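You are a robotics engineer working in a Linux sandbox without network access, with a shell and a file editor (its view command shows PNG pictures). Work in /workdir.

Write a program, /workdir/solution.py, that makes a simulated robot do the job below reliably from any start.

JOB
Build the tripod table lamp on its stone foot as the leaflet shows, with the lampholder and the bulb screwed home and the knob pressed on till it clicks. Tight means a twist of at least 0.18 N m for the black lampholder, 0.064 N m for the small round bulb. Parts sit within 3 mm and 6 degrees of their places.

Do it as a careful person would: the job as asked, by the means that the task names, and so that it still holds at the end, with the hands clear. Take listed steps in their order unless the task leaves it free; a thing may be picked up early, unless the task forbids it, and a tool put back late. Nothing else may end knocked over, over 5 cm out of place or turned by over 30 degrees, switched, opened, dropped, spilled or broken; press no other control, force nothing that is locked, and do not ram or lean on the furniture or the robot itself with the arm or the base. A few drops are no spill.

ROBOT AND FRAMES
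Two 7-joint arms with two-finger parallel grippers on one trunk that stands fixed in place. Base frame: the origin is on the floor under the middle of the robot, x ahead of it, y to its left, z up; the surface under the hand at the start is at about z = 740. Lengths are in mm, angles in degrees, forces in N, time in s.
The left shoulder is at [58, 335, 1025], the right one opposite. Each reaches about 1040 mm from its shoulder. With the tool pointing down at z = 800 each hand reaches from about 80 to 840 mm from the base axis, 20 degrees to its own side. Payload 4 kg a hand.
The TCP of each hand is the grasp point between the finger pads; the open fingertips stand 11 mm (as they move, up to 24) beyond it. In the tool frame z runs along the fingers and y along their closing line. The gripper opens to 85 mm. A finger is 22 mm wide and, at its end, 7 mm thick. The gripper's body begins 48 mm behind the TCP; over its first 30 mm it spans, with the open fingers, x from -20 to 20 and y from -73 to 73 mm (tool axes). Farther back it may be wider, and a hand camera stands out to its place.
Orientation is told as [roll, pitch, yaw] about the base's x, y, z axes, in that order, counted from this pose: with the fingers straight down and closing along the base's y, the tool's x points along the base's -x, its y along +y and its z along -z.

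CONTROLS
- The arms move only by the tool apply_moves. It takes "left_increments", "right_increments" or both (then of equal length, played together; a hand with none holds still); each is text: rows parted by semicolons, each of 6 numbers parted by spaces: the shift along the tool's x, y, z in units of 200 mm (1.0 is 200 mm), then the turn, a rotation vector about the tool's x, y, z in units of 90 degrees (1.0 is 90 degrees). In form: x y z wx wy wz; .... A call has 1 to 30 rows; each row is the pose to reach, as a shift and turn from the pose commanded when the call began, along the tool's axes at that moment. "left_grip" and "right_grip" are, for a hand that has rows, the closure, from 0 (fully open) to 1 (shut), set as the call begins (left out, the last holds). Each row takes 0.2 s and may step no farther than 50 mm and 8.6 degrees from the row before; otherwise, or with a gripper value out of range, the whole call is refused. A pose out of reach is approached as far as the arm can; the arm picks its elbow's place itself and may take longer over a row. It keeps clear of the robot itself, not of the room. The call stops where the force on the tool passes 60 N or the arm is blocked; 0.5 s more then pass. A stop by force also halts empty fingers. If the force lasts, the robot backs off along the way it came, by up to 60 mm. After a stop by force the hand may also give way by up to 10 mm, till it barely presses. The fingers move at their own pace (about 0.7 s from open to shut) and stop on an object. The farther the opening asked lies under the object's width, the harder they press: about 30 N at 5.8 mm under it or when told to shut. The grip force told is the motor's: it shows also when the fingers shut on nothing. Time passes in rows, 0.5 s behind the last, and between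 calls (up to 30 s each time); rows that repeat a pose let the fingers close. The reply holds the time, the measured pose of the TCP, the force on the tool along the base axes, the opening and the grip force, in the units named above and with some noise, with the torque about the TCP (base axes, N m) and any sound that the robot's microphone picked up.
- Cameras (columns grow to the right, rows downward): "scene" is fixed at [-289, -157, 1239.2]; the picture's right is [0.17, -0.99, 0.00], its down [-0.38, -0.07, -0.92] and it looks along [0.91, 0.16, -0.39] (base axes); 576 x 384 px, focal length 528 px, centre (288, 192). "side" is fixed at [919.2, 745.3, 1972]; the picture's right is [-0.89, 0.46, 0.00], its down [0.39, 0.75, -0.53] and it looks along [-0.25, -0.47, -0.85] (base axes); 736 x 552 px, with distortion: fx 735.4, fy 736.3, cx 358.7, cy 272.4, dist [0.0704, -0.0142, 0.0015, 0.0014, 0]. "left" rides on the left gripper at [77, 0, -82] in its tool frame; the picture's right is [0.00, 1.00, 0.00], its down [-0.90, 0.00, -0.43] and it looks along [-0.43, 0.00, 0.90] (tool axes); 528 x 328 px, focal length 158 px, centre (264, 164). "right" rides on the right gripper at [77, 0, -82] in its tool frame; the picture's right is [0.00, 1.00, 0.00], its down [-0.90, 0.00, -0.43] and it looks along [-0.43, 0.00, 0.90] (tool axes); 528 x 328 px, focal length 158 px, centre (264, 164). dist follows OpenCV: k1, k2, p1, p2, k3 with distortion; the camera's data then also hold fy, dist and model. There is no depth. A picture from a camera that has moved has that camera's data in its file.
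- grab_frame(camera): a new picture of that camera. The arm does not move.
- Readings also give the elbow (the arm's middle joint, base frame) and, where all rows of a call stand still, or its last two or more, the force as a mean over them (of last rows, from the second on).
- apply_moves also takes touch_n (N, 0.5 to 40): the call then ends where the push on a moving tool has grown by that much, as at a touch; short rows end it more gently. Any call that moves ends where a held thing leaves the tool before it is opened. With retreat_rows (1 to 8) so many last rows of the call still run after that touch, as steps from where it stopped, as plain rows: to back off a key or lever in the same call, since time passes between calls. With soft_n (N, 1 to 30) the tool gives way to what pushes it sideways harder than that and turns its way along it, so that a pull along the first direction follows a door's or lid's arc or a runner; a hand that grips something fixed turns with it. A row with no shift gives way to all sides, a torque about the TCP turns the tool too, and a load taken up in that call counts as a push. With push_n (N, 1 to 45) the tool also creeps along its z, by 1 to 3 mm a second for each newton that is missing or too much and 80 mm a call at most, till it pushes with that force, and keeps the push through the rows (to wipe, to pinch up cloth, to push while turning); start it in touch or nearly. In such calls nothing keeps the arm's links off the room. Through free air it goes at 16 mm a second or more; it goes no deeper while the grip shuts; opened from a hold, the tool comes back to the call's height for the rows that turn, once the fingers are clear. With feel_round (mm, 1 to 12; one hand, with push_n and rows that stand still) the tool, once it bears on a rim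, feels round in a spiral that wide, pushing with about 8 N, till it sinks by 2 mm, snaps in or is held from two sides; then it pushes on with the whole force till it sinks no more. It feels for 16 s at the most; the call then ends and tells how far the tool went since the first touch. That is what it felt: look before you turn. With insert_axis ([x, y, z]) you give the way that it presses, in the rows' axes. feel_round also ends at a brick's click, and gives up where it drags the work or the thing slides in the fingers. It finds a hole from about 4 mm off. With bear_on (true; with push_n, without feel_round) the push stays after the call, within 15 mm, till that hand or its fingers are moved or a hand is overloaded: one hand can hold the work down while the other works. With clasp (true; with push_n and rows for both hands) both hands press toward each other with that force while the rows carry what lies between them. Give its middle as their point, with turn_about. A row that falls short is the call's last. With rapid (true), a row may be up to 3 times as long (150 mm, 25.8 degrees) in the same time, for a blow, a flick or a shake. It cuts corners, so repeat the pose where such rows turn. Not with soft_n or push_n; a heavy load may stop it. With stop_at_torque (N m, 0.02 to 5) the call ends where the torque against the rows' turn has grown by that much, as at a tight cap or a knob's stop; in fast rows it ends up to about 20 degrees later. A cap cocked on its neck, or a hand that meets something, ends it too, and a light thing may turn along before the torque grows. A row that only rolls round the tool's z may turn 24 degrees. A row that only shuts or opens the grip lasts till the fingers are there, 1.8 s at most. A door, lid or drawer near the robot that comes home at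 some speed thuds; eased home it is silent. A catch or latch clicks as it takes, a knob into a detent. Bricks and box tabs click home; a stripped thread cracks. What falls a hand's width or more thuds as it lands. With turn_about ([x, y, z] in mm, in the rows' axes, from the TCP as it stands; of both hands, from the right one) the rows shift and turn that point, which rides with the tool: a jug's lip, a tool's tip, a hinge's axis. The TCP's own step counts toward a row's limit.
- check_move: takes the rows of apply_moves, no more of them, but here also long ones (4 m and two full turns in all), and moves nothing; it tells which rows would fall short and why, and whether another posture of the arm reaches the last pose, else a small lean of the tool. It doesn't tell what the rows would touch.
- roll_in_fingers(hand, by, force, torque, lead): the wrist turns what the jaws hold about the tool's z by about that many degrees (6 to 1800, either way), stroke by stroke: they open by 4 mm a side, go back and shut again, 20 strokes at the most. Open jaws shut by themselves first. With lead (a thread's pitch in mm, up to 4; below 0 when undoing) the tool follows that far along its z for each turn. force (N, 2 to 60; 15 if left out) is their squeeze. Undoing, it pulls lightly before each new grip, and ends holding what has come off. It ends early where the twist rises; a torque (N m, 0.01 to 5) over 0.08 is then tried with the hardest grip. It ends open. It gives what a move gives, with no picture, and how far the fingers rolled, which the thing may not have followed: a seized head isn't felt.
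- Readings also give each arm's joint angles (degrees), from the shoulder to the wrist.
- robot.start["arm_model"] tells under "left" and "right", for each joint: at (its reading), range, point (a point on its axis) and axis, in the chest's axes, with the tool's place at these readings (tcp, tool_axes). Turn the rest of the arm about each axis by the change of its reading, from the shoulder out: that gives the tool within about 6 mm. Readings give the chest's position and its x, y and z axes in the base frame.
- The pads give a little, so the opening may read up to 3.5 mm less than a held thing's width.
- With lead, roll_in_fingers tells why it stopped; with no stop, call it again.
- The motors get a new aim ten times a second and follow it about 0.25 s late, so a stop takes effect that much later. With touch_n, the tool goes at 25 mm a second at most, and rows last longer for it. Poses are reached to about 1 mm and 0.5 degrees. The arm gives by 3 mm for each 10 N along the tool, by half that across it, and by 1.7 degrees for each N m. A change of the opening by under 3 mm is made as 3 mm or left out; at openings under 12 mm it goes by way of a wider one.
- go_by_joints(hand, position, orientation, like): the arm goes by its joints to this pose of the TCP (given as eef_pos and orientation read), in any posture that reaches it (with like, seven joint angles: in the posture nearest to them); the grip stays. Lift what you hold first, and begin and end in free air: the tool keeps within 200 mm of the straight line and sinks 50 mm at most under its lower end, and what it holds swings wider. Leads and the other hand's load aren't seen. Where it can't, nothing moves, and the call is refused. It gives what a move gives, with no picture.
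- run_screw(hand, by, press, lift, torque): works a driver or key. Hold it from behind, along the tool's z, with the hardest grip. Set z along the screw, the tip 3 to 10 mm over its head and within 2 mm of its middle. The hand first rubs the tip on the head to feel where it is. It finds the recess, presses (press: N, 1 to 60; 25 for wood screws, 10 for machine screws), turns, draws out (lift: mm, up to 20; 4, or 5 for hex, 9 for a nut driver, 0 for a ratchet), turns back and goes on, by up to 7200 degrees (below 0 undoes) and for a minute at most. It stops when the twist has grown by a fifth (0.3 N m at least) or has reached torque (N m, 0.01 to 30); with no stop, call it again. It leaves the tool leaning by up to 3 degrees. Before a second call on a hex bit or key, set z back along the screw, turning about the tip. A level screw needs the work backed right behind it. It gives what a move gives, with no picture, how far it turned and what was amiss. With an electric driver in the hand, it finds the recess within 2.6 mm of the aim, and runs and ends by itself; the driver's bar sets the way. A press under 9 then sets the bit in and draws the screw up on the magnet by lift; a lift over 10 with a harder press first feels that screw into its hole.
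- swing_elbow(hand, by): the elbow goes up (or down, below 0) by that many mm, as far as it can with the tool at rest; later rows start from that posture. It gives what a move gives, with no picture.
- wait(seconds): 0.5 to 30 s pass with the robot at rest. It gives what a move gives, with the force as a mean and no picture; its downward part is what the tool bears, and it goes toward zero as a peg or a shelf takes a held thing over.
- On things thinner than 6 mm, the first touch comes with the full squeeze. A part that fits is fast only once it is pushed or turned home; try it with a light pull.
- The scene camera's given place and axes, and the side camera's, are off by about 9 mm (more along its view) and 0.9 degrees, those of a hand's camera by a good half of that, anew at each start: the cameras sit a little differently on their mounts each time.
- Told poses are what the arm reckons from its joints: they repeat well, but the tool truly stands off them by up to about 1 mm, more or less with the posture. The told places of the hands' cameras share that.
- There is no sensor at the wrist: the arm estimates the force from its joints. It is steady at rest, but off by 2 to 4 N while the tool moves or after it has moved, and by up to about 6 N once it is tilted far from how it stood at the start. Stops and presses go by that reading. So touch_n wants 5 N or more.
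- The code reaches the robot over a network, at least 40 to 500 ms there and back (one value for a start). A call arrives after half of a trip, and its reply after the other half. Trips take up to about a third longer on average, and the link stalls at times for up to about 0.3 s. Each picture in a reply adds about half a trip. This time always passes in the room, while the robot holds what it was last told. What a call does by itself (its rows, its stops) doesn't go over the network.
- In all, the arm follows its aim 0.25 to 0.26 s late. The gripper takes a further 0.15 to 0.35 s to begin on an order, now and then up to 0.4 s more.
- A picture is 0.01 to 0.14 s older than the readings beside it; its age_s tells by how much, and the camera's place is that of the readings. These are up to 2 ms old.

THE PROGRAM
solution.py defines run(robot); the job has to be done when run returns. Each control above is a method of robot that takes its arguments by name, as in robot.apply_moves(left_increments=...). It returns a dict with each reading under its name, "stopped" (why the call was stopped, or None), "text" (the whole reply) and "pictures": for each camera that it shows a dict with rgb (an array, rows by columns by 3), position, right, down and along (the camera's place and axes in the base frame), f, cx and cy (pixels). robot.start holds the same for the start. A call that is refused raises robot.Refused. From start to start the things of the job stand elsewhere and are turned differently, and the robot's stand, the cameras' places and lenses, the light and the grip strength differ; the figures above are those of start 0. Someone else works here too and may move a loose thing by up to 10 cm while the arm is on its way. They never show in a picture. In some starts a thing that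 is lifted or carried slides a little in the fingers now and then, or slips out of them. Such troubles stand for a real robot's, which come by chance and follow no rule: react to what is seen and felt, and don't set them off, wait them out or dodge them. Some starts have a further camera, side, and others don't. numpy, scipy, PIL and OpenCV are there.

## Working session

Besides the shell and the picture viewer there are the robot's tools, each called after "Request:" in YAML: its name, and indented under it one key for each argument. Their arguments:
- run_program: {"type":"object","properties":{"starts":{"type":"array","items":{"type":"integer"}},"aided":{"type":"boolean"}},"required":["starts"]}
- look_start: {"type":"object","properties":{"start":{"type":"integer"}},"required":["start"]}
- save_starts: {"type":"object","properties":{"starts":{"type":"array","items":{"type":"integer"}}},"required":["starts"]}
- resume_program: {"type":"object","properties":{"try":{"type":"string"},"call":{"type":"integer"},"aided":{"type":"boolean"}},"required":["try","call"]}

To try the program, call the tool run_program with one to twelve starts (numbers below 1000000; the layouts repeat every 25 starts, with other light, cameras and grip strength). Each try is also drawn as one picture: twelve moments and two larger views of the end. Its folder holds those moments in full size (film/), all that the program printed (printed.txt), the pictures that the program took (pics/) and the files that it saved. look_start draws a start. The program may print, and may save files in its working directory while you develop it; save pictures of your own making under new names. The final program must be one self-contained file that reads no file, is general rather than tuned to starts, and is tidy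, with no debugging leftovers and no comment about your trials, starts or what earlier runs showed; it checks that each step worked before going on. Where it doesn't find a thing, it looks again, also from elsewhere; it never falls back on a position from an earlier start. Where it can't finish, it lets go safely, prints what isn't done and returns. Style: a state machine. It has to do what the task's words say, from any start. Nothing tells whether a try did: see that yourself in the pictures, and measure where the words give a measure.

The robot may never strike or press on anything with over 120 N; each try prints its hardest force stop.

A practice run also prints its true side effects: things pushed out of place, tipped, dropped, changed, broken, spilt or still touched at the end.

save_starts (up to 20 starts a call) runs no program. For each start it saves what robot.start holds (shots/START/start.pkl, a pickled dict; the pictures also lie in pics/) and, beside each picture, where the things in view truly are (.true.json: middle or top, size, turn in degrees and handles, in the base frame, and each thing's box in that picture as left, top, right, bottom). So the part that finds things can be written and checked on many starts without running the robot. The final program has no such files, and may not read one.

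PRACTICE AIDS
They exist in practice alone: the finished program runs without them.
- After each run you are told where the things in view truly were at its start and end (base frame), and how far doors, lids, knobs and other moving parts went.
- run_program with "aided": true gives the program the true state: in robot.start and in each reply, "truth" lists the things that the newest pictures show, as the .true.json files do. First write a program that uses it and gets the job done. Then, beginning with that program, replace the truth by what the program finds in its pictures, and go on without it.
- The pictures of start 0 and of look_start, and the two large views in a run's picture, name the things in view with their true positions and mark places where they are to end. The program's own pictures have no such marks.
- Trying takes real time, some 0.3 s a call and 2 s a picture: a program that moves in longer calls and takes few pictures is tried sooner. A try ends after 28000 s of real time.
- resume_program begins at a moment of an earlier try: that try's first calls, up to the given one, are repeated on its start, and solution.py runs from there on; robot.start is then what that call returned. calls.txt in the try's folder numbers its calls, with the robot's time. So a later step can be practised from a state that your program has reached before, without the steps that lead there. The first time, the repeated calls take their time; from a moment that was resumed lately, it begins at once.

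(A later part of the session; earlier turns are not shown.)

View /workdir/tmp/m.png

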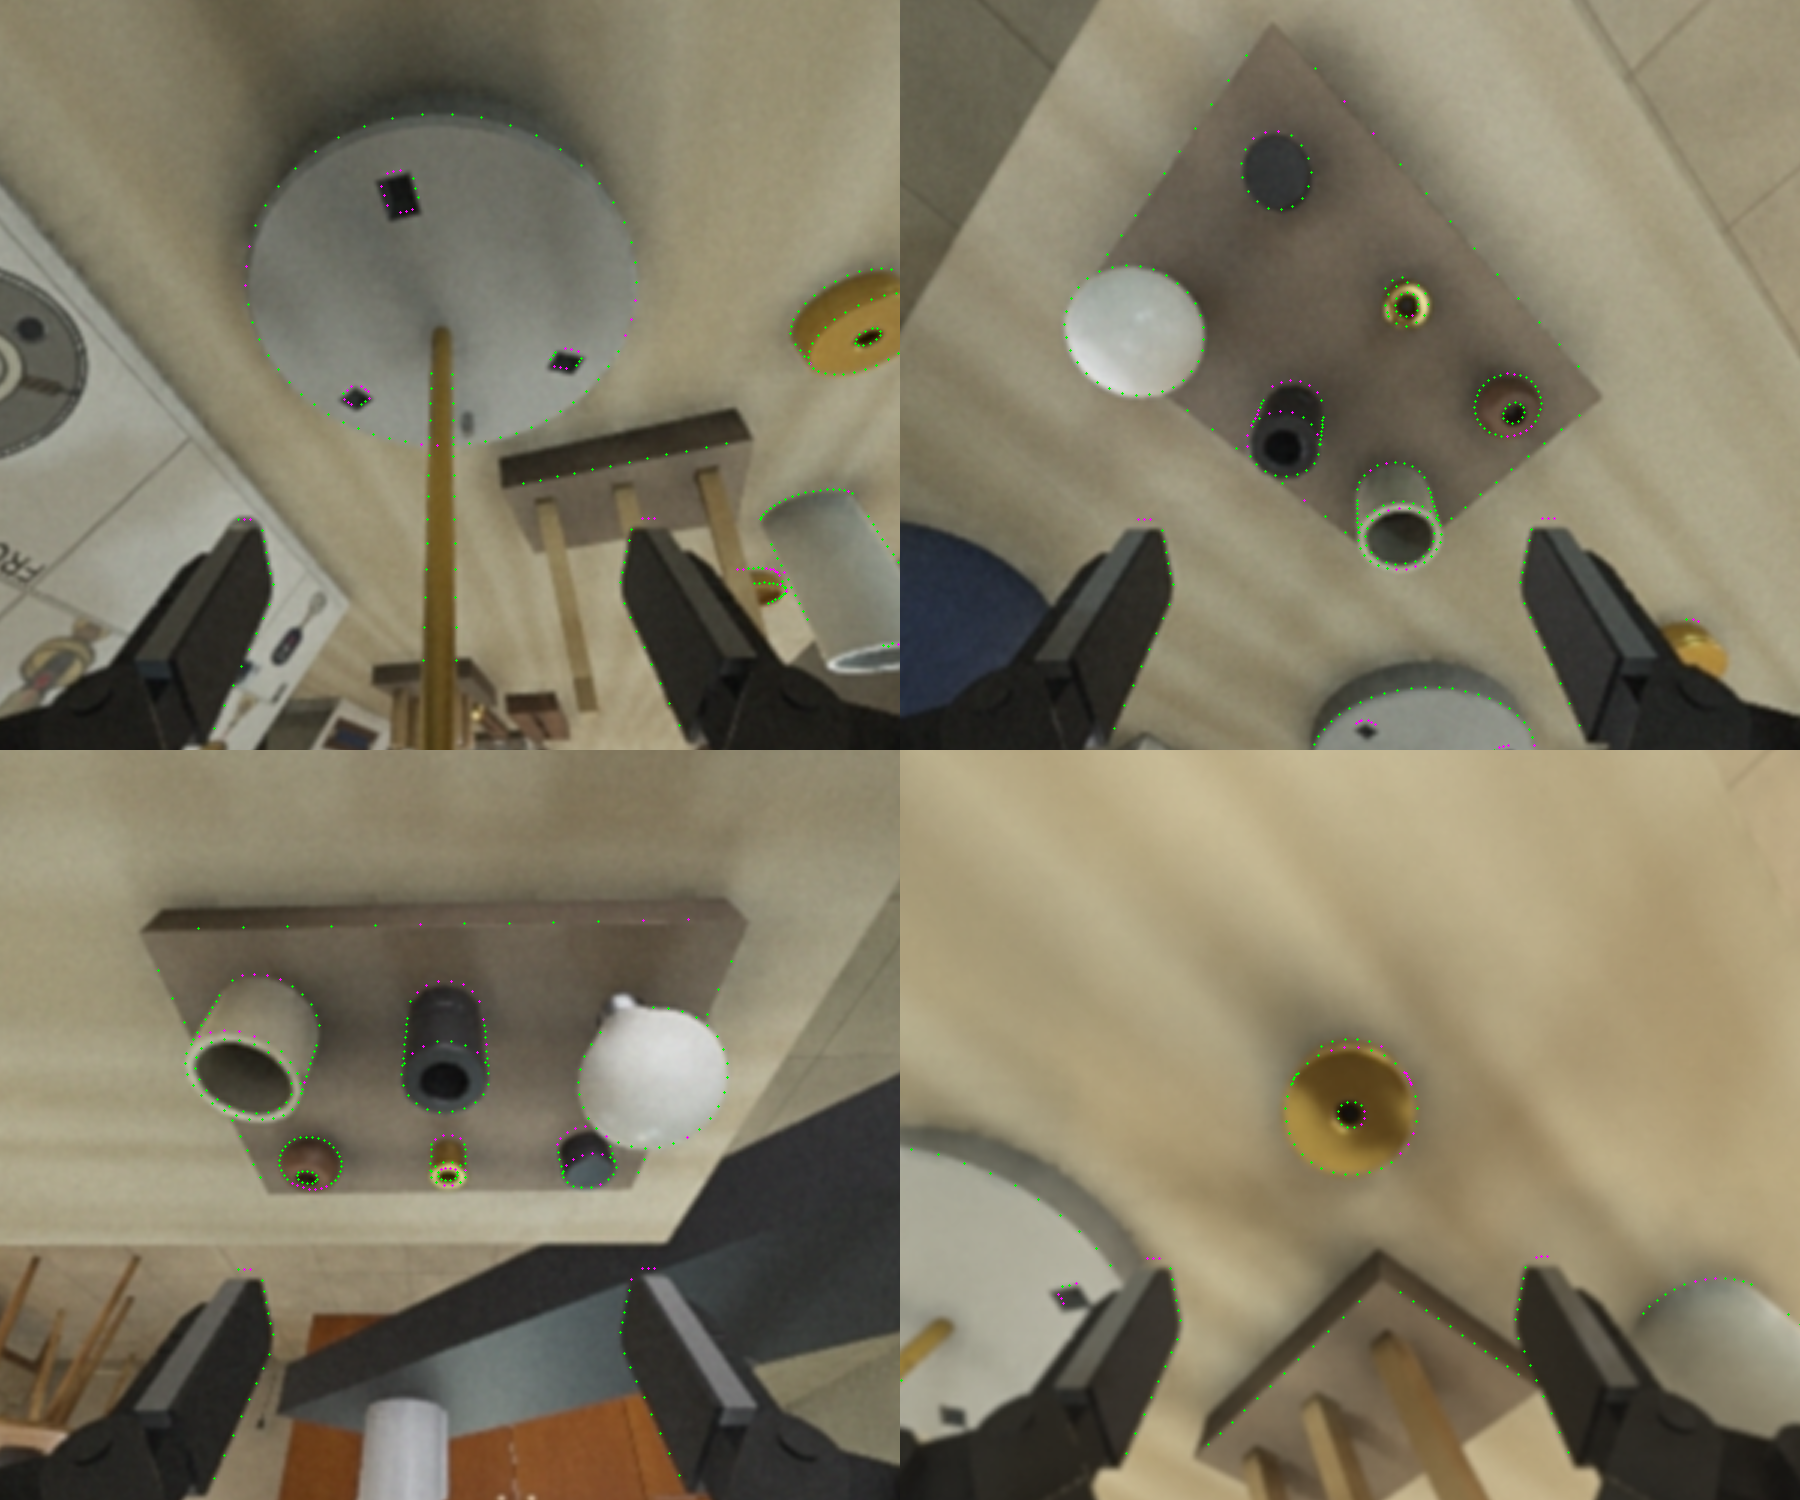

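```bash
cd /workdir && ls && wc -l src/*.py && cat src/a_base.py src/b_shapes.py
```

```text
col.py
dev.py
e1.py
e2.py
e3.py
e4.py
f1.py
f2.py
f3.py
fit0.py
g1.py
lib0.py
mont.py
pics
runs
shots
show.py
solution.py
src
start0
tmp
truth.py
  107 src/a_base.py
  278 src/b_shapes.py
  266 src/c_vision.py
  109 src/d_arm.py
  760 total
"""Builds the tripod table lamp with two arms and their hand cameras.

Lengths are in mm, angles in degrees, forces in N; places are in the base frame.
A tool pose is (position, azimuth, tilt) with a level closing line: the azimuth is
that of the camera's side of the hand, and a tilt above 0 leans the fingers that way.
"""
import itertools

import cv2
import numpy as np
from scipy.spatial import ConvexHull
from scipy.spatial.transform import Rotation

UP = np.array([0.0, 0.0, 1.0])
EYE = np.eye(3)
TABLE_Z = 740.0


class Trouble(Exception):
    """A step could not be done as planned."""


def wrap(angle):
    return (angle + 180.0) % 360.0 - 180.0


def heading(angle):
    a = np.radians(angle)
    return np.array([np.cos(a), np.sin(a), 0.0])


def bearing(vector):
    return float(np.degrees(np.arctan2(vector[1], vector[0])))


def norm(vector):
    return float(np.linalg.norm(vector))


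def unit(vector):
    return vector / (np.linalg.norm(vector, axis=-1, keepdims=True) + 1e-12)


def turn(rotvec):
    return cv2.Rodrigues(np.radians(np.asarray(rotvec, float)))[0]


def turn_of(matrix):
    return Rotation.from_matrix(matrix).as_rotvec(degrees=True)


def tool_axes(azimuth, tilt):
    c, s = np.cos(np.radians(tilt)), np.sin(np.radians(tilt))
    x, z = heading(azimuth) * c + UP * s, heading(azimuth) * s - UP * c
    return np.column_stack([x, np.cross(z, x), z])


class Frame:
    """A rigid placement: origin p and axes R."""

    def __init__(self, p=(0, 0, 0), R=EYE):
        self.p, self.R = np.array(p, float), np.array(R, float)

    def out(self, points):
        return np.asarray(points, float) @ self.R.T + self.p

    def into(self, points):
        return (np.asarray(points, float) - self.p) @ self.R

    def __mul__(self, other):
        return Frame(self.out(other.p), self.R @ other.R)

    def inverse(self):
        return Frame(-self.p @ self.R, self.R.T)

    def shifted(self, shift):
        return Frame(self.p + shift, self.R)

    @property
    def yaw(self):
        return bearing(self.R[:, 0])

    @property
    def lean(self):
        return float(np.degrees(np.arccos(np.clip(self.R[2, 2], -1, 1))))


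def standing(x, y, z, yaw=0.0):
    return Frame((x, y, z), turn((0, 0, yaw)))


class Pose(Frame):
    """A tool pose with a level closing line."""

    def __init__(self, p, azimuth, tilt):
        super().__init__(p, tool_axes(azimuth, tilt))
        self.azimuth, self.tilt = float(azimuth), float(tilt)

    def shifted(self, shift):
        return Pose(self.p + shift, self.azimuth, self.tilt)

    def at_height(self, z):
        return Pose((self.p[0], self.p[1], z), self.azimuth, self.tilt)

    def toward(self, other, share):
        return Pose(self.p + (other.p - self.p) * share, self.azimuth + (other.azimuth - self.azimuth) * share,
                    self.tilt + (other.tilt - self.tilt) * share)


# ---------------------------------------------------------------- shapes

ANY = np.zeros(3)
BRIGHT = unit(np.array([1.0, 1.0, 1.0]))
DARK = -BRIGHT
YELLOW = unit(np.array([0.6, 0.2, -0.8]))


def circle(radius, z, count, centre=(0.0, 0.0)):
    a = (np.arange(count) + 0.5) * 2 * np.pi / count
    return np.column_stack([centre[0] + radius * np.cos(a), centre[1] + radius * np.sin(a), np.full(count, float(z))])


def grid(xs, ys, zs):
    return np.array(list(itertools.product(xs, ys, zs)), float)


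def between(a, b, count, margin=0.12):
    a, b = np.asarray(a, float), np.asarray(b, float)
    return a + (b - a) * np.linspace(margin, 1 - margin, count)[:, None]


class Solid:
    """A convex body, for hiding and clearance tests."""

    def __init__(self, corners):
        hull = ConvexHull(corners)
        self.corners = hull.points[hull.vertices]
        self.triangles = hull.points[hull.simplices]
        self.planes = np.unique(np.round(hull.equations, 4), axis=0)

    def distance(self, points):
        return (points @ self.planes[:, :3].T + self.planes[:, 3]).max(axis=-1)

    def hides(self, points, eye, margin):
        start = points @ self.planes[:, :3].T + self.planes[:, 3] - margin
        rate = (eye - points) @ self.planes[:, :3].T
        cross = -start / np.where(np.abs(rate) < 1e-9, 1e-9, rate)
        return np.where(rate < 0, cross, 0).max(axis=1).clip(0) < np.where(rate >= 0, cross, 1).min(axis=1).clip(None, 1)

    def skin(self, spacing):
        points = []
        for a, b, c in self.triangles:
            n = int(np.ceil(max(norm(b - a), norm(c - a), norm(c - b)) / spacing))
            i, j = np.mgrid[:n + 1, :n + 1].reshape(2, -1) / n
            points.append((a + i[:, None] * (b - a) + j[:, None] * (c - a))[i + j < 1.001])
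        points = np.vstack([self.corners] + points)
        return points[np.unique(np.round(points / (spacing * 0.7)), axis=0, return_index=True)[1]]


def drum(radius, low, high, centre=(0.0, 0.0)):
    return Solid(np.vstack([circle(radius, low, 16, centre), circle(radius, high, 16, centre)]))


def slab(outline, half_width):
    """An (x, z) outline drawn out to both sides in y."""
    return Solid([(x, y, z) for x, z in outline for y in (-half_width, half_width)])


class Shape:
    """What a thing looks like: its edges, patches of colour and solids, about the middle of its underside.

    An edge is a function of the eye's place that gives points, their tangents, the way out of the
    thing, and the step in colour from outside to inside where that is known.
    """

    def __init__(self, radius, height):
        self.radius, self.height = radius, height
        self.edges, self.patches, self.solids = [], [], []
        self.cloud = np.zeros((0, 3))

    def solid(self, solid, spacing=5.0):
        self.solids.append(solid)
        self.cloud = np.vstack([self.cloud, solid.skin(spacing)])
        return self

    def patch(self, colour, points, weight=1.0):
        """Points that have this colour, or with a weight below 0 that have not."""
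        self.patches.append((colour, np.asarray(points, float), weight))
        return self

    def rim(self, radius, z, step=ANY, faces=1, hole=False, centre=(0.0, 0.0)):
        points = circle(radius, z, int(np.clip(radius * 1.6, 12, 56)), centre)
        radial = unit(points - (*centre, z))

        def edge(eye):
            seen = np.full(len(points), (eye[2] - z) * faces > 0)
            if not hole:
                seen |= np.sum(unit(eye - points) * radial, axis=1) > 0.1
            return points[seen], np.cross(UP, radial[seen]), radial[seen], step
        self.edges.append(edge)
        return self

    def wall(self, radius, low, high, step=ANY, centre=(0.0, 0.0)):
        heights = between([0, 0, low], [0, 0, high], int(np.clip((high - low) / 4, 3, 14)))

        def edge(eye):
            to_eye = eye[:2] - centre
            steep = norm(to_eye) < max(1.5 * radius, 0.15 * abs(eye[2] - high))
            half = np.degrees(np.arccos(min(1.0, radius / (norm(to_eye) + 1e-9))))
            out = np.repeat([heading(bearing(to_eye) + s * half) for s in (-1, 1)], len(heights), axis=0)
            points = np.tile(heights, (2, 1)) + out * radius + (*centre, 0)
            seen = np.full(len(out), not steep)
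            return points[seen], np.tile(UP, (seen.sum(), 1)), out[seen], step
        self.edges.append(edge)
        return self

    def ball(self, radius, z, step=ANY, squash=1.0, within=(-1e3, 1e3)):
        scale = np.array([1, 1, squash])

        def edge(eye):
            to_eye = (eye - UP * z) / scale
            along, share = unit(to_eye), min(0.9, radius / norm(to_eye))
            a = unit(np.cross(along, (0.6, 0.8, 0.001)))
            out = circle(1, 0, 32) @ np.array([a, np.cross(along, a), along])
            points = (out * np.sqrt(1 - share ** 2) + along * share) * radius * scale + UP * z
            seen = (points[:, 2] > within[0]) & (points[:, 2] < within[1])
            return points[seen], unit(np.cross(along, out) * scale)[seen], out[seen], step
        self.edges.append(edge)
        return self

    def line(self, a, b, faces, step=ANY, count=None, outline=False):
        """A straight edge between two faces, given by their normals; with outline, only as part of the outline."""
        a, b, faces = np.array(a, float), np.array(b, float), np.array(faces, float)
        points = between(a, b, count or int(np.clip(norm(b - a) / 5, 2, 12)), max(0.1, min(0.3, 3 / norm(b - a))))

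        def edge(eye):
            facing = unit(eye - points.mean(axis=0)) @ faces.T
            seen = facing.max() > 0.05 and not (outline and facing.min() > 0.0)
            n = len(points) * bool(seen)
            return points[:n], np.tile(unit(b - a), (n, 1)), np.tile(unit(faces.sum(axis=0)), (n, 1)), step
        self.edges.append(edge)
        return self

    def oblong(self, frame, half_x, half_y, step=ANY, count=None):
        corners = frame.out([(half_x, half_y, 0), (-half_x, half_y, 0), (-half_x, -half_y, 0), (half_x, -half_y, 0)])
        for a, b in zip(corners, np.roll(corners, -1, axis=0)):
            out = unit((a + b) / 2 - frame.p)
            self.line(a, b, [out + 0.01 * UP, 0.02 * out + 0.1 * UP], step, count)
        return self

    def outline(self, eye):
        found = [edge(eye) for edge in self.edges]
        found = [(p, t, o, np.tile(s, (len(p), 1))) for p, t, o, s in found]
        return [np.vstack(column) for column in zip(*found)]


FOOT_TOP, ROD_TOP, ROD_RADIUS = 20.0, 170.0, 4.0
SOCKET_OUT, SOCKET_DEPTH, SOCKET_ANGLES = 51.5, 14.0, (60.0, 180.0, 300.0)
SHAFT_OUT, SHAFT_TOP = 45.0, 32.0
BOARD_TOP, RACK_TOP = 18.0, 22.0
LEG_HALF = 5.0
LEG_OUTLINE = np.array([(6, 0), (6, 20), (-35, 99), (-35, 114), (-47, 114), (-47, 97), (-6, 17), (-6, 0)], float)
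RING_RADIUS = 31.0


def foot_shape():
    s = Shape(70, ROD_TOP).rim(70, FOOT_TOP).wall(3.6, 30, 150, YELLOW)
    for angle in SOCKET_ANGLES:
        s.oblong(standing(*heading(angle)[:2] * SOCKET_OUT, FOOT_TOP, angle), 5.8, 4.8, DARK, 3)
    s.patch("stone", np.vstack([circle(63, FOOT_TOP, 16), circle(32, FOOT_TOP, 8)]))
    s.patch("stone", circle(82, 8, 16), -1)
    return s.solid(drum(70, 0, FOOT_TOP), 8).solid(drum(ROD_RADIUS, FOOT_TOP, ROD_TOP), 4)


def leg_shape():
    s = Shape(6, 114)
    corners = np.insert(LEG_OUTLINE, 1, 0, axis=1)
    sides = np.roll(corners, -1, axis=0) - corners
    normals = unit(np.cross((0, 1, 0), sides))
    for k, (a, side, normal) in enumerate(zip(corners, sides, normals)):
        for y in (np.array([0, -1.0, 0]), np.array([0, 1.0, 0])):
            s.line(a + y * LEG_HALF, a + side + y * LEG_HALF, [normal, y], outline=k != 3)
        if k in (0, 3, 4, 7):
            s.line(a - (0, LEG_HALF, 0), a + (0, LEG_HALF, 0), [normal, normals[k - 1]], count=4, outline=k in (0, 7))
    s.patch("oak", between((0, 0, 18), (-41, 0, 98), 8))
    for piece in ((0, 1, 6, 7), (1, 2, 5, 6), (2, 3, 4, 5)):
        s.solid(slab(LEG_OUTLINE[list(piece)], LEG_HALF), 4)
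    return s


def tray_shape(half_x, half_y, top):
    s = Shape(np.hypot(half_x, half_y), top).oblong(standing(0, 0, top), half_x, half_y)
    for weight, out in ((1, -8), (-1, 12)):
        x, y = half_x + out, half_y + out
        s.patch("wood", np.vstack([grid(np.linspace(-x, x, 5), (-y, y), [top]), grid((-x, x), (-y / 2, 0, y / 2), [top])]), weight)
    return s.solid(Solid(grid((-half_x, half_x), (-half_y, half_y), (0, top))), 8)


def round_shape(radius, height, colour, step=ANY):
    s = Shape(radius, height).rim(radius, height, step).rim(radius, 0, faces=-1).wall(radius, 0, height)
    s.patch(colour, circle(radius + 7, height / 2, 12), -0.7)
    return s.solid(drum(radius, 0, height), 4 if radius < 25 else 6)


def shade_shape():
    s = Shape(75, 95).rim(75, 93.5).rim(RING_RADIUS, 93, BRIGHT, hole=True).rim(19.8, 93, DARK, hole=True)
    s.patch("white", circle(25.5, 93, 12), 0.5).patch("navy", circle(71, 85, 20)).patch("navy", circle(105, 45, 20), -0.5)
    s.patch("white", circle(48, 93, 12), -0.3)
    return s.solid(drum(75, 0, 95), 8)


def leaflet_shape():
    """The leaflet stands on its lower edge, along y, and leans back toward -x."""
    def face(along, up):
        return np.array([(-u * 0.5, a, u * 0.866) for a in along for u in up])
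    s = Shape(230, 265)
    s.patch("white", np.vstack([face(np.linspace(-200, 200, 11), [9]), face((-200, 200), (50, 100, 150, 200, 250))]))
    s.patch("white", np.vstack([grid([14], np.linspace(-200, 200, 11), [0]), face((-226, 226), (15, 50, 100))]), -1)
    s.line((0, -210, 0), (0, 210, 0), [(1, 0, 0.5), (1, 0, -0.5)], BRIGHT)
    for y in (-1, 1):
        s.line((0, 210 * y, 0), (-152, 210 * y, 264), [(0.87, 0, 0.5), (-0.87, y, -0.5)], BRIGHT)
    return s.solid(slab([(0, 0), (-153, 265), (-193, 0)], 210), 12)


def make_shapes():
    shapes = {"foot": foot_shape(), "leg": leg_shape(), "shade": shade_shape(), "leaflet": leaflet_shape(),
              "board": tray_shape(90, 62.5, BOARD_TOP), "rack": tray_shape(42.5, 62.5, RACK_TOP)}
    shapes["collar"] = round_shape(20.3, 16, "brass").rim(4.2, 16, DARK, hole=True).patch("brass", circle(13, 16, 12))
    shapes["collar"].patch("brass", circle(0.5, 16, 2), -0.2)
    shapes["cup"] = round_shape(31, 13, "brass").rim(4.3, 3, -YELLOW, hole=True).patch("brass", circle(26, 11, 16))
    shapes["cup"].patch("brass", circle(13, 3, 6), 0.3)
    shapes["tube"] = Shape(28, 92).rim(28, 92, BRIGHT).rim(24.6, 92, DARK, hole=True).wall(28, 5, 92).rim(28, 0, faces=-1)
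    shapes["tube"].patch("white", circle(26.3, 92, 20)).patch("white", circle(16, 92, 8), -0.4)
    shapes["tube"].patch("opal", circle(12, 50, 8), 0.5).patch("opal", circle(70, 45, 12), -0.5).solid(drum(28, 0, 92), 6)
    shapes["knob"] = round_shape(11, 16, "black", DARK).patch("black", circle(5, 16, 6))
    shapes["holder"] = round_shape(13, 34, "black").patch("black", np.vstack([circle(10, 34, 8), circle(4, 15, 4)]))
    shapes["sleeve"] = round_shape(7.5, 16, "brass").rim(4.2, 16, DARK, hole=True).patch("brass", circle(6, 15, 8))
    shapes["cover"] = round_shape(16.5, 32, "cream", BRIGHT).rim(13.7, 32, DARK, hole=True).patch("cream", circle(15, 32, 12))
    shapes["bead"] = Shape(13, 16).ball(13, 8, ANY, 0.75, (0, 16)).rim(4.2, 16, DARK, hole=True)
    shapes["bead"].patch("walnut", circle(9, 14, 10)).patch("walnut", circle(19, 8, 12), -0.7).solid(drum(13, 0, 16), 4)
    shapes["bulb"] = Shape(20, 67).ball(20, 47, BRIGHT, 1.0, (36, 70)).patch("white", circle(11, 50, 10))
    shapes["bulb"].patch("white", circle(31, 47, 12), -0.7).solid(drum(7, 0, 28), 4)
    shapes["bulb"].solid(Solid(np.vstack([circle(r, z, 14) for r, z in ((8, 22), (18, 38), (20, 47), (17, 58), (7, 66))])), 4)
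    return shapes


SHAPES = make_shapes()


# ---------------------------------------------------------------- the hand

PAD_HALF, PAD_LENGTH, PAD_THICK = 11.0, 37.5, 7.0
CAMERA_MOUNT = Frame((77, 0, -81.5), np.array([[0, 1, 0], [-0.9026, 0, -0.4305], [-0.4305, 0, 0.9026]]).T)
HAND_BODY = [Solid(grid((-20, 20), (-40, 40), (-80, -50))), drum(42, -140, -78), drum(52, -360, -140),
             Solid(grid((48, 108), (-25, 25), (-122, -70))), Solid(grid((-60, 95), (-48, 48), (-200, -120)))]
HANDS = {}


def finger_tip(opening):
    """How far the fingertips stand beyond the TCP."""
    return 10.8 + 0.94 * (np.sqrt(57.1 ** 2 - (opening / 2 - 4.9) ** 2) - 43.0)


def finger_solids(opening):
    key = int(round(opening))
    if key not in HANDS:
        y, tip, shut = key / 2, finger_tip(key), 1 - key / 85
        pieces = [(PAD_HALF, [(y, tip), (y + PAD_THICK, tip), (y + PAD_THICK, tip - 40), (y, tip - 40)]),
                  (8.5, [(y + 6, tip - 4), (y + 13, tip - 9), (y + 16, tip - 40), (y + 6, tip - 40)]),
                  (14.0, [(y + 1.5, tip - 38), (y + 15, tip - 36), (y + 32, tip - 46), (y + 32, tip - 58), (y + 1.5, tip - 52)]),
                  (19.5, [(y + 1.5, tip - 52), (y + 30, tip - 52), (70 - 7 * shut, -88 + 26 * shut), (40, -95), (7, -78)])]
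        HANDS[key] = [Solid([(x, side * a, b) for a, b in outline for x in (-half, half)])
                      for half, outline in pieces for side in (-1, 1)]
    return HANDS[key]


def pads_shape(opening):
    """The edges of the finger pads that stand out against the table."""
    s, tip = Shape(0, 0), finger_tip(opening)
    for side in (-1, 1):
        inner, outer = side * opening / 2, side * (opening / 2 + PAD_THICK)
        s.line((PAD_HALF, inner, tip), (PAD_HALF, outer, tip), [(1, 0, 0), (0, 0, 1)], DARK, 3)
        s.line((PAD_HALF, inner, tip), (-PAD_HALF, inner, tip), [(0, -side, 0), (0, 0, 1)], DARK, 6)
        s.line((-PAD_HALF, inner, tip), (-PAD_HALF, inner, tip - PAD_LENGTH), [(0, -side, 0), (-1, 0, 0)], DARK, 8)
    return s
```

```bash
cd /workdir && cat src/c_vision.py src/d_arm.py
```

```text
# ---------------------------------------------------------------- seeing

def band(values, low, high, soft):
    return np.clip(np.minimum(values - low, high - values) / soft + 0.5, 0, 1)


# Each colour is a range of lightness, redness and yellowness: logarithms, counted from the table's wood.
COLOURS = {
    "table": ((-0.55, 0.4), (-0.04, 0.04), (-0.08, 0.12)),
    "stone": ((-0.5, 0.3), (-0.14, -0.02), (-0.27, -0.09)),
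    "wood": ((-0.85, -0.24), (0.005, 0.11), (-0.07, 0.11)),
    "oak": ((-0.9, 0.25), (0.04, 0.2), (0.09, 0.42)),
    "brass": ((-1.2, 1.0), (-0.1, 0.3), (0.24, 2.0)),
    "navy": ((-3.0, -0.35), (-0.4, 0.0), (-2.0, -0.21)),
    "white": ((-0.08, 1.0), (-0.13, 0.02), (-0.3, -0.07)),
    "opal": ((-1.0, 1.0), (-0.13, 0.0), (-0.28, -0.07)),
    "black": ((-4.0, -0.7), (-0.2, 0.06), (-0.4, -0.05)),
    "cream": ((-0.22, 0.6), (-0.08, 0.04), (-0.13, 0.1)),
    "walnut": ((-1.3, -0.1), (0.11, 0.5), (0.03, 0.33)),
}


class Thing:
    """A thing of the job and where it was last seen."""

    def __init__(self, name, frame, shape=None):
        self.name, self.frame = name, frame
        self.shape = shape or SHAPES[name.split()[0]]

    @property
    def cloud(self):
        return self.frame.out(self.shape.cloud)


class Mount:
    """How a hand's camera truly sits on its tool, and how far its focal length is off."""

    def __init__(self):
        self.offset = np.zeros(7)
        self.known = False

    @property
    def frame(self):
        return CAMERA_MOUNT * Frame(self.offset[:3], turn(self.offset[3:6]))


class View:
    """A picture of a hand's camera, with the tool's pose at that time."""

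    def __init__(self, picture, mount, tool, opening):
        self.mount, self.tool, self.opening = mount, tool, opening
        self.focal, self.centre = picture["f"], np.array([picture["cx"], picture["cy"]]) - 0.5
        self.image = cv2.GaussianBlur(np.asarray(picture["rgb"], np.float32), (0, 0), 0.6)
        self.size = np.array(self.image.shape[1::-1])
        self.maps = {}
        self.tones = self.relative_tones()

    def relative_tones(self):
        logs = np.log(self.image + 4)
        tones = np.dstack([logs.mean(axis=2), logs[..., 0] - logs[..., 1], logs[..., :2].mean(axis=2) - logs[..., 2]])
        upper = tones[:self.size[1] * 3 // 5].reshape(-1, 3)
        lit = upper[upper[:, 0] > np.percentile(upper[:, 0], 35)]
        wooden = lit[lit[:, 2] > np.percentile(lit[:, 2], 90) - 0.12]
        return tones - np.median(wooden, axis=0) + (0.05, 0, 0)

    @property
    def camera(self):
        return self.tool * self.mount.frame

    def project(self, points):
        """Pixels and depths of points in the base frame."""
        local = self.camera.into(points)
        depth = local[..., 2]
        return local[..., :2] / np.maximum(depth, 3)[..., None] * (self.focal + self.mount.offset[6]) + self.centre, depth

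    def inside(self, pixels, depth, border=3):
        return np.all((pixels > border) & (pixels < self.size - 1 - border), axis=-1) & (depth > 25)

    def colour(self, name):
        if name not in self.maps:
            bands = [band(self.tones[..., i], *COLOURS[name][i], soft) for i, soft in enumerate((0.2, 0.04, 0.06))]
            self.maps[name] = np.prod(bands, axis=0)
            if name == "brass":
                self.maps[name] = np.maximum(self.maps[name], band(self.tones[..., 0], 0.42, 2, 0.1) * (self.tones[..., 2] > -0.12))
        return self.maps[name]

    def clear(self):
        """Where the picture is not covered by the hand."""
        if "clear" not in self.maps:
            mask = np.ones(self.image.shape[:2], np.uint8)
            for solid in finger_solids(self.opening) + HAND_BODY[:1]:
                pixels = self.project(self.tool.out(solid.corners))[0].clip(-3000, 3000)
                cv2.fillConvexPoly(mask, cv2.convexHull(pixels.astype(np.int32)), 0)
            self.maps["clear"] = cv2.erode(mask, np.ones((3, 3), np.uint8), iterations=2 if self.mount.known else 7)
        return self.maps["clear"]

    def sample(self, name, points):
        """The share of a colour at these points, and whether they are in view."""
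        pixels, depth = self.project(points)
        u, v = np.moveaxis(np.round(pixels.clip(0, self.size - 1)).astype(int), -1, 0)
        return self.colour(name)[v, u], self.inside(pixels, depth) & (self.clear()[v, u] > 0)

    def hidden(self, points, others):
        eye = self.camera.p
        hidden = np.zeros(len(points), bool)
        for solid in finger_solids(self.opening) + HAND_BODY[:1]:
            hidden |= solid.hides(self.tool.into(points), self.tool.into(eye), 1.5 if self.mount.known else 5)
        for other in others:
            local, local_eye = other.frame.into(points), other.frame.into(eye)
            for solid in other.shape.solids:
                hidden |= solid.hides(local, local_eye, 1.0) & (solid.distance(local) > 1.2)
        return hidden

    def edges(self, thing, reach, others=()):
        """Looks for a thing's edges near where they should be.

        Gives the model's points, their normals in the picture, how far along these the edges lie, and their strength.
        """
        frame = thing.frame
        points, tangents, outward, steps = thing.shape.outline(frame.into(self.camera.p))
        points, tangents, outward = frame.out(points), tangents @ frame.R.T, outward @ frame.R.T
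        pixels, depth = self.project(points)
        along = self.project(points + tangents * 0.5)[0] - pixels
        keep = self.inside(pixels, depth) & (np.linalg.norm(along, axis=1) > 0.1 * self.focal / np.maximum(depth, 1))
        if thing.name != "pads":
            keep &= ~self.hidden(points, [other for other in others if other is not thing])
        if not keep.any():
            return np.zeros((0, 3)), np.zeros((0, 2)), np.zeros(0), np.zeros(0)
        points, pixels, along, outward, steps = points[keep], pixels[keep], unit(along[keep]), outward[keep], steps[keep]
        normals = along[:, ::-1] * (1, -1)
        normals *= np.where(np.sum((self.project(points + outward * 0.5)[0] - pixels) * normals, axis=1) < 0, -1, 1)[:, None]
        offsets = np.arange(-reach - 1, reach + 1.01, 0.25)
        profile = 0
        for slide in (-0.7, 0, 0.7):
            at = (pixels[:, None] + normals[:, None] * offsets[:, None] + along[:, None] * slide).astype(np.float32)
            profile = profile + cv2.remap(self.image, at[..., 0], at[..., 1], cv2.INTER_CUBIC, borderMode=cv2.BORDER_REPLICATE) / 3
        change, offsets = profile[:, :-4] - profile[:, 4:], offsets[2:-2]
        size = np.linalg.norm(change, axis=2)
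        agree = np.einsum("nkc,nc->nk", change, steps) / (size + 1e-6)
        size = size * np.where(steps.any(axis=1)[:, None], np.clip(0.3 + 2 * agree, 0.15, 1), 1)
        peaks = (size[:, 1:-1] >= size[:, 2:]) & (size[:, 1:-1] > size[:, :-2])
        merit = peaks * size[:, 1:-1] ** 0.7 * np.exp(-0.5 * (offsets[1:-1] / reach) ** 2)
        rows, best = np.arange(len(points)), merit.argmax(axis=1) + 1
        before, peak, after = size[rows, best - 1], size[rows, best], size[rows, best + 1]
        shift = offsets[best] + 0.125 * (before - after) / np.minimum(before - 2 * peak + after, -1e-6)
        found = merit.max(axis=1) > 0
        return points, normals, np.where(found, shift, 0), np.where(found, peak, 0)

    def pulls(self, points, normals):
        """How far each edge moves along its normal in the picture for a shift of its point, and for the focal length."""
        camera = self.camera
        local = camera.into(points)
        across = np.sum(local[:, :2] * normals, axis=1) / local[:, 2]
        return (np.column_stack([normals, -across]) * (self.focal / local[:, 2:])) @ camera.R.T, across


ON_TABLE = (30, 30, 0, 0, 0, 0)
ON_TABLE_TURNING = (30, 30, 0, 0, 0, 30)
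MOUNT_SPREAD = np.array([4, 4, 4, 0.5, 0.5, 0.5, 0.8])
EDGE_NOISE = 0.45


def fit(views, freedom, reaches, others=(), axes=EYE, mounts=(), pivot=None):
    """Moves things until their edges lie on those in the pictures.

    freedom maps each thing to the spread of its shift along, and turn about, the given axes.
    The mounts that are named are adjusted too, and then the finger pads count as well.
    """
    things, mounts = list(freedom), list(mounts)
    spread = np.concatenate([np.array(freedom[t], float) for t in things] + [MOUNT_SPREAD for _ in mounts]
                            + [np.full(3, 0.35 if mounts else 0.0) for _ in views])
    state = np.zeros(len(spread))
    first_mount, first_view = 6 * len(things), 6 * len(things) + 7 * len(mounts)
    for k, mount in enumerate(mounts):
        state[first_mount + 7 * k:first_mount + 7 * k + 7] = mount.offset
    centres = [t.frame.p.copy() if pivot is None else t.frame.out(pivot) for t in things]
    free = spread > 0
    for reach in reaches:
        blocks, misses, weights = [], [], []
        for v, view in enumerate(views):
            pads = [Thing("pads", view.tool, pads_shape(view.opening))] if view.mount in mounts and view.opening > 40 else []
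            for k, thing in enumerate(things + pads):
                points, normals, shift, strength = view.edges(thing, reach, others)
                pull, across = view.pulls(points, normals)
                block = np.zeros((len(points), len(spread)))
                if k < len(things):
                    block[:, 6 * k:6 * k + 6] = np.hstack([pull @ axes, np.radians(np.cross(points - centres[k], pull)) @ axes])
                    block[:, first_view + 3 * v:first_view + 3 * v + 3] = -pull
                    shift = shift + pull @ state[first_view + 3 * v:first_view + 3 * v + 3]
                if view.mount in mounts:
                    camera, m = view.camera, first_mount + 7 * mounts.index(view.mount)
                    swing = np.radians(np.cross(points - camera.p, pull))
                    block[:, m:m + 7] = np.column_stack([-pull @ camera.R, -swing @ camera.R, across])
                blocks.append(block)
                misses.append(shift)
                weights.append(np.clip((strength - 2) / 14, 0, 1) / EDGE_NOISE ** 2)
        if not blocks:
            return
        block, miss, weight = np.vstack(blocks)[:, free], np.concatenate(misses), np.concatenate(weights)
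        move, prior = np.zeros(free.sum()), 1 / spread[free] ** 2
        for _ in range(6):
            robust = weight / (1 + ((miss - block @ move) / max(0.35, reach / 4)) ** 2)
            move = np.linalg.solve(block.T @ (block * robust[:, None]) + np.diag(prior), block.T @ (robust * miss) - prior * state[free])
        step = np.zeros(len(spread))
        step[free] = move
        state += step
        for k, thing in enumerate(things):
            shift, spin = axes @ step[6 * k:6 * k + 3], turn(axes @ step[6 * k + 3:6 * k + 6])
            thing.frame = Frame(centres[k] + shift + spin @ (thing.frame.p - centres[k]), spin @ thing.frame.R)
            centres[k] = centres[k] + shift
        for k, mount in enumerate(mounts):
            mount.offset = state[first_mount + 7 * k:first_mount + 7 * k + 7].copy()


def support(views, thing, others=(), slack=1.0):
    """The share of a thing's edges that the pictures show where they should be, and how many were in view."""
    hits = []
    for view in views:
        _, _, shift, strength = view.edges(thing, slack + 0.5, others)
        hits.append((np.abs(shift) < slack) * np.clip((strength - 4) / 5, 0, 1))
    hits = np.concatenate(hits)
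    return (float(hits.mean()) if len(hits) else 0.0), len(hits)


def likeness(views, shape, places, axes=EYE, patches=None):
    """How well the colours in the pictures agree with the shape standing at each of these places."""
    score, scale = np.zeros(len(places)), 0.0
    for colour, points, weight in patches or shape.patches:
        at = places[:, None] + points @ axes.T
        total, count = np.zeros(len(places)), np.zeros(len(places))
        for view in views:
            share, seen = view.sample(colour, at)
            trust = seen * np.minimum(1.0, 400 / np.linalg.norm(places - view.camera.p, axis=1))[:, None] ** 3
            total += (share * trust).sum(axis=1)
            count += trust.sum(axis=1)
        score += weight * total / (count + 0.12 * len(points))
        scale += max(weight, 0)
    return score / scale


def scan(views, name, places, yaws=(0.0,), count=4, lean=EYE):
    """The likeliest placements of a shape among these places, by colour: (likeness, frame) with the best first."""
    shape = SHAPES[name]
    found = []
    for yaw in yaws:
        axes = turn((0, 0, yaw)) @ lean
        colour, points, _ = next(patch for patch in shape.patches if patch[2] > 0)
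        rough = likeness(views, shape, places, axes, [(colour, points[::max(1, len(points) // 4)], 1.0)])
        likely = places[np.argsort(-rough)[:4000]]
        scores = likeness(views, shape, likely, axes)
        found += [(scores[i], Frame(likely[i], axes)) for i in np.argsort(-scores)[:300]]
    best = []
    for score, frame in sorted(found, key=lambda entry: -entry[0]):
        if all(norm(frame.p - other.p) > 0.6 * max(shape.radius, 15) for _, other in best):
            best.append((float(score), frame))
            if len(best) == count:
                break
    return best


def area(centre, half, spacing, z):
    steps = np.arange(-(half // spacing), half // spacing + 1) * spacing
    x, y = np.meshgrid(centre[0] + steps, centre[1] + steps)
    return np.column_stack([x.ravel(), y.ravel(), np.full(x.size, float(z))])


# ---------------------------------------------------------------- arms

WRIST_BACK = 310.0
WRIST_REACH = (265.0, 724.0)
FULL_OPENING = 85.0


def rows_text(rows):
    return ";".join(" ".join("%.5f" % v for v in row) for row in rows)


class Arm:
    """One arm: keeps its commanded pose and turns tool poses into rows."""

    def __init__(self, robot, side):
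        self.robot, self.side, self.reply = robot, side, robot.start
        model = robot.start["arm_model"][side]
        chest = Frame(robot.start["chest position"], np.array(robot.start["chest axes"]).T)
        self.shoulder = chest.out(model["point"][1])
        self.outward = np.sign(self.shoulder[1])
        self.roll_sign = -np.sign(np.dot(model["axis"][6], model["tool_axes"][2]))
        self.aim = self.measured(self.bearing_to(self.tool) + self.roll_sign * self.read("joint angles")[6])

    def read(self, key):
        return self.reply[self.side + "_" + key]

    @property
    def tool(self):
        R = Rotation.from_euler("xyz", self.read("orientation"), degrees=True).as_matrix()
        return Frame(self.read("eef_pos"), R @ np.diag([-1.0, 1.0, -1.0]))

    @property
    def opening(self):
        return float(self.read("opening"))

    @property
    def force(self):
        return np.array(self.read("wrist_force"), float)

    def measured(self, near_azimuth):
        tool = self.tool
        azimuth = near_azimuth + wrap(bearing(tool.R[:, 1]) + 90 - near_azimuth)
        return Pose(tool.p, azimuth, np.degrees(np.arctan2(tool.R[2, 0], -tool.R[2, 2])))

    def wrist(self, pose):
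        return pose.p - pose.R[:, 2] * WRIST_BACK - self.shoulder

    def bearing_to(self, pose):
        return bearing(self.wrist(pose))

    def twist(self, pose):
        """How far the hand is rolled from the middle of its range at this pose."""
        return wrap(pose.azimuth - self.bearing_to(pose))

    def unwound(self, pose):
        """The same pose, its azimuth counted the way round that the wrist can roll."""
        return Pose(pose.p, self.bearing_to(pose) + self.twist(pose), pose.tilt)

    def within_reach(self, pose):
        return WRIST_REACH[0] <= norm(self.wrist(pose)) <= WRIST_REACH[1]

    def poses_along(self, waypoints, step, turn_step):
        poses, last = [], self.aim
        for pose in waypoints:
            swing = np.hypot(pose.azimuth - last.azimuth, pose.tilt - last.tilt)
            count = int(max(1, np.ceil(norm(pose.p - last.p) / step), np.ceil(swing / turn_step)))
            poses += [last.toward(pose, (i + 1) / count) for i in range(count)]
            last = pose
        return poses

    def rows_to(self, poses):
        rows, last = [], np.zeros(3)
        for pose in poses:
            short = turn_of(self.aim.R.T @ pose.R)
            last = min((short, short - 360 * unit(short)), key=lambda way: norm(way - last))
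            rows.append(np.r_[self.aim.into(pose.p) / 200, last / 90])
        return rows_text(rows)

    def can_follow(self, waypoints):
        poses = self.poses_along(waypoints, 2000, 80)
        reply = self.robot.check_move(**{self.side + "_increments": self.rows_to(poses)})
        return "would fall short" not in reply["text"]

    def play(self, poses, opening=None, **options):
        """One call of apply_moves; returns why it stopped, or None."""
        options[self.side + "_increments"] = self.rows_to(poses)
        if opening is not None:
            options[self.side + "_grip"] = float(np.clip(1 - opening / FULL_OPENING, 0, 1))
        self.reply = self.robot.apply_moves(**options)
        now = self.measured(poses[-1].azimuth)
        astray = norm(now.p - poses[-1].p) > 2.5 or norm(turn_of(now.R.T @ poses[-1].R)) > 1.5
        self.aim = now if self.reply["stopped"] or astray else poses[-1]
        return self.reply["stopped"]

    def follow(self, waypoints, step=45.0, turn_step=8.2, opening=None, **options):
        """Goes through the waypoints; returns why it stopped, or None."""
        poses = self.poses_along(waypoints, step, turn_step)
        for i in range(0, len(poses), 30):
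            stopped = self.play(poses[i:i + 30], opening, **options)
            if stopped:
                return stopped
            if self.aim is not poses[i:i + 30][-1] and norm(self.aim.p - poses[i:i + 30][-1].p) > 8:
                return "fell short"
        return None

    def set_opening(self, opening):
        self.play([self.aim], opening)
```

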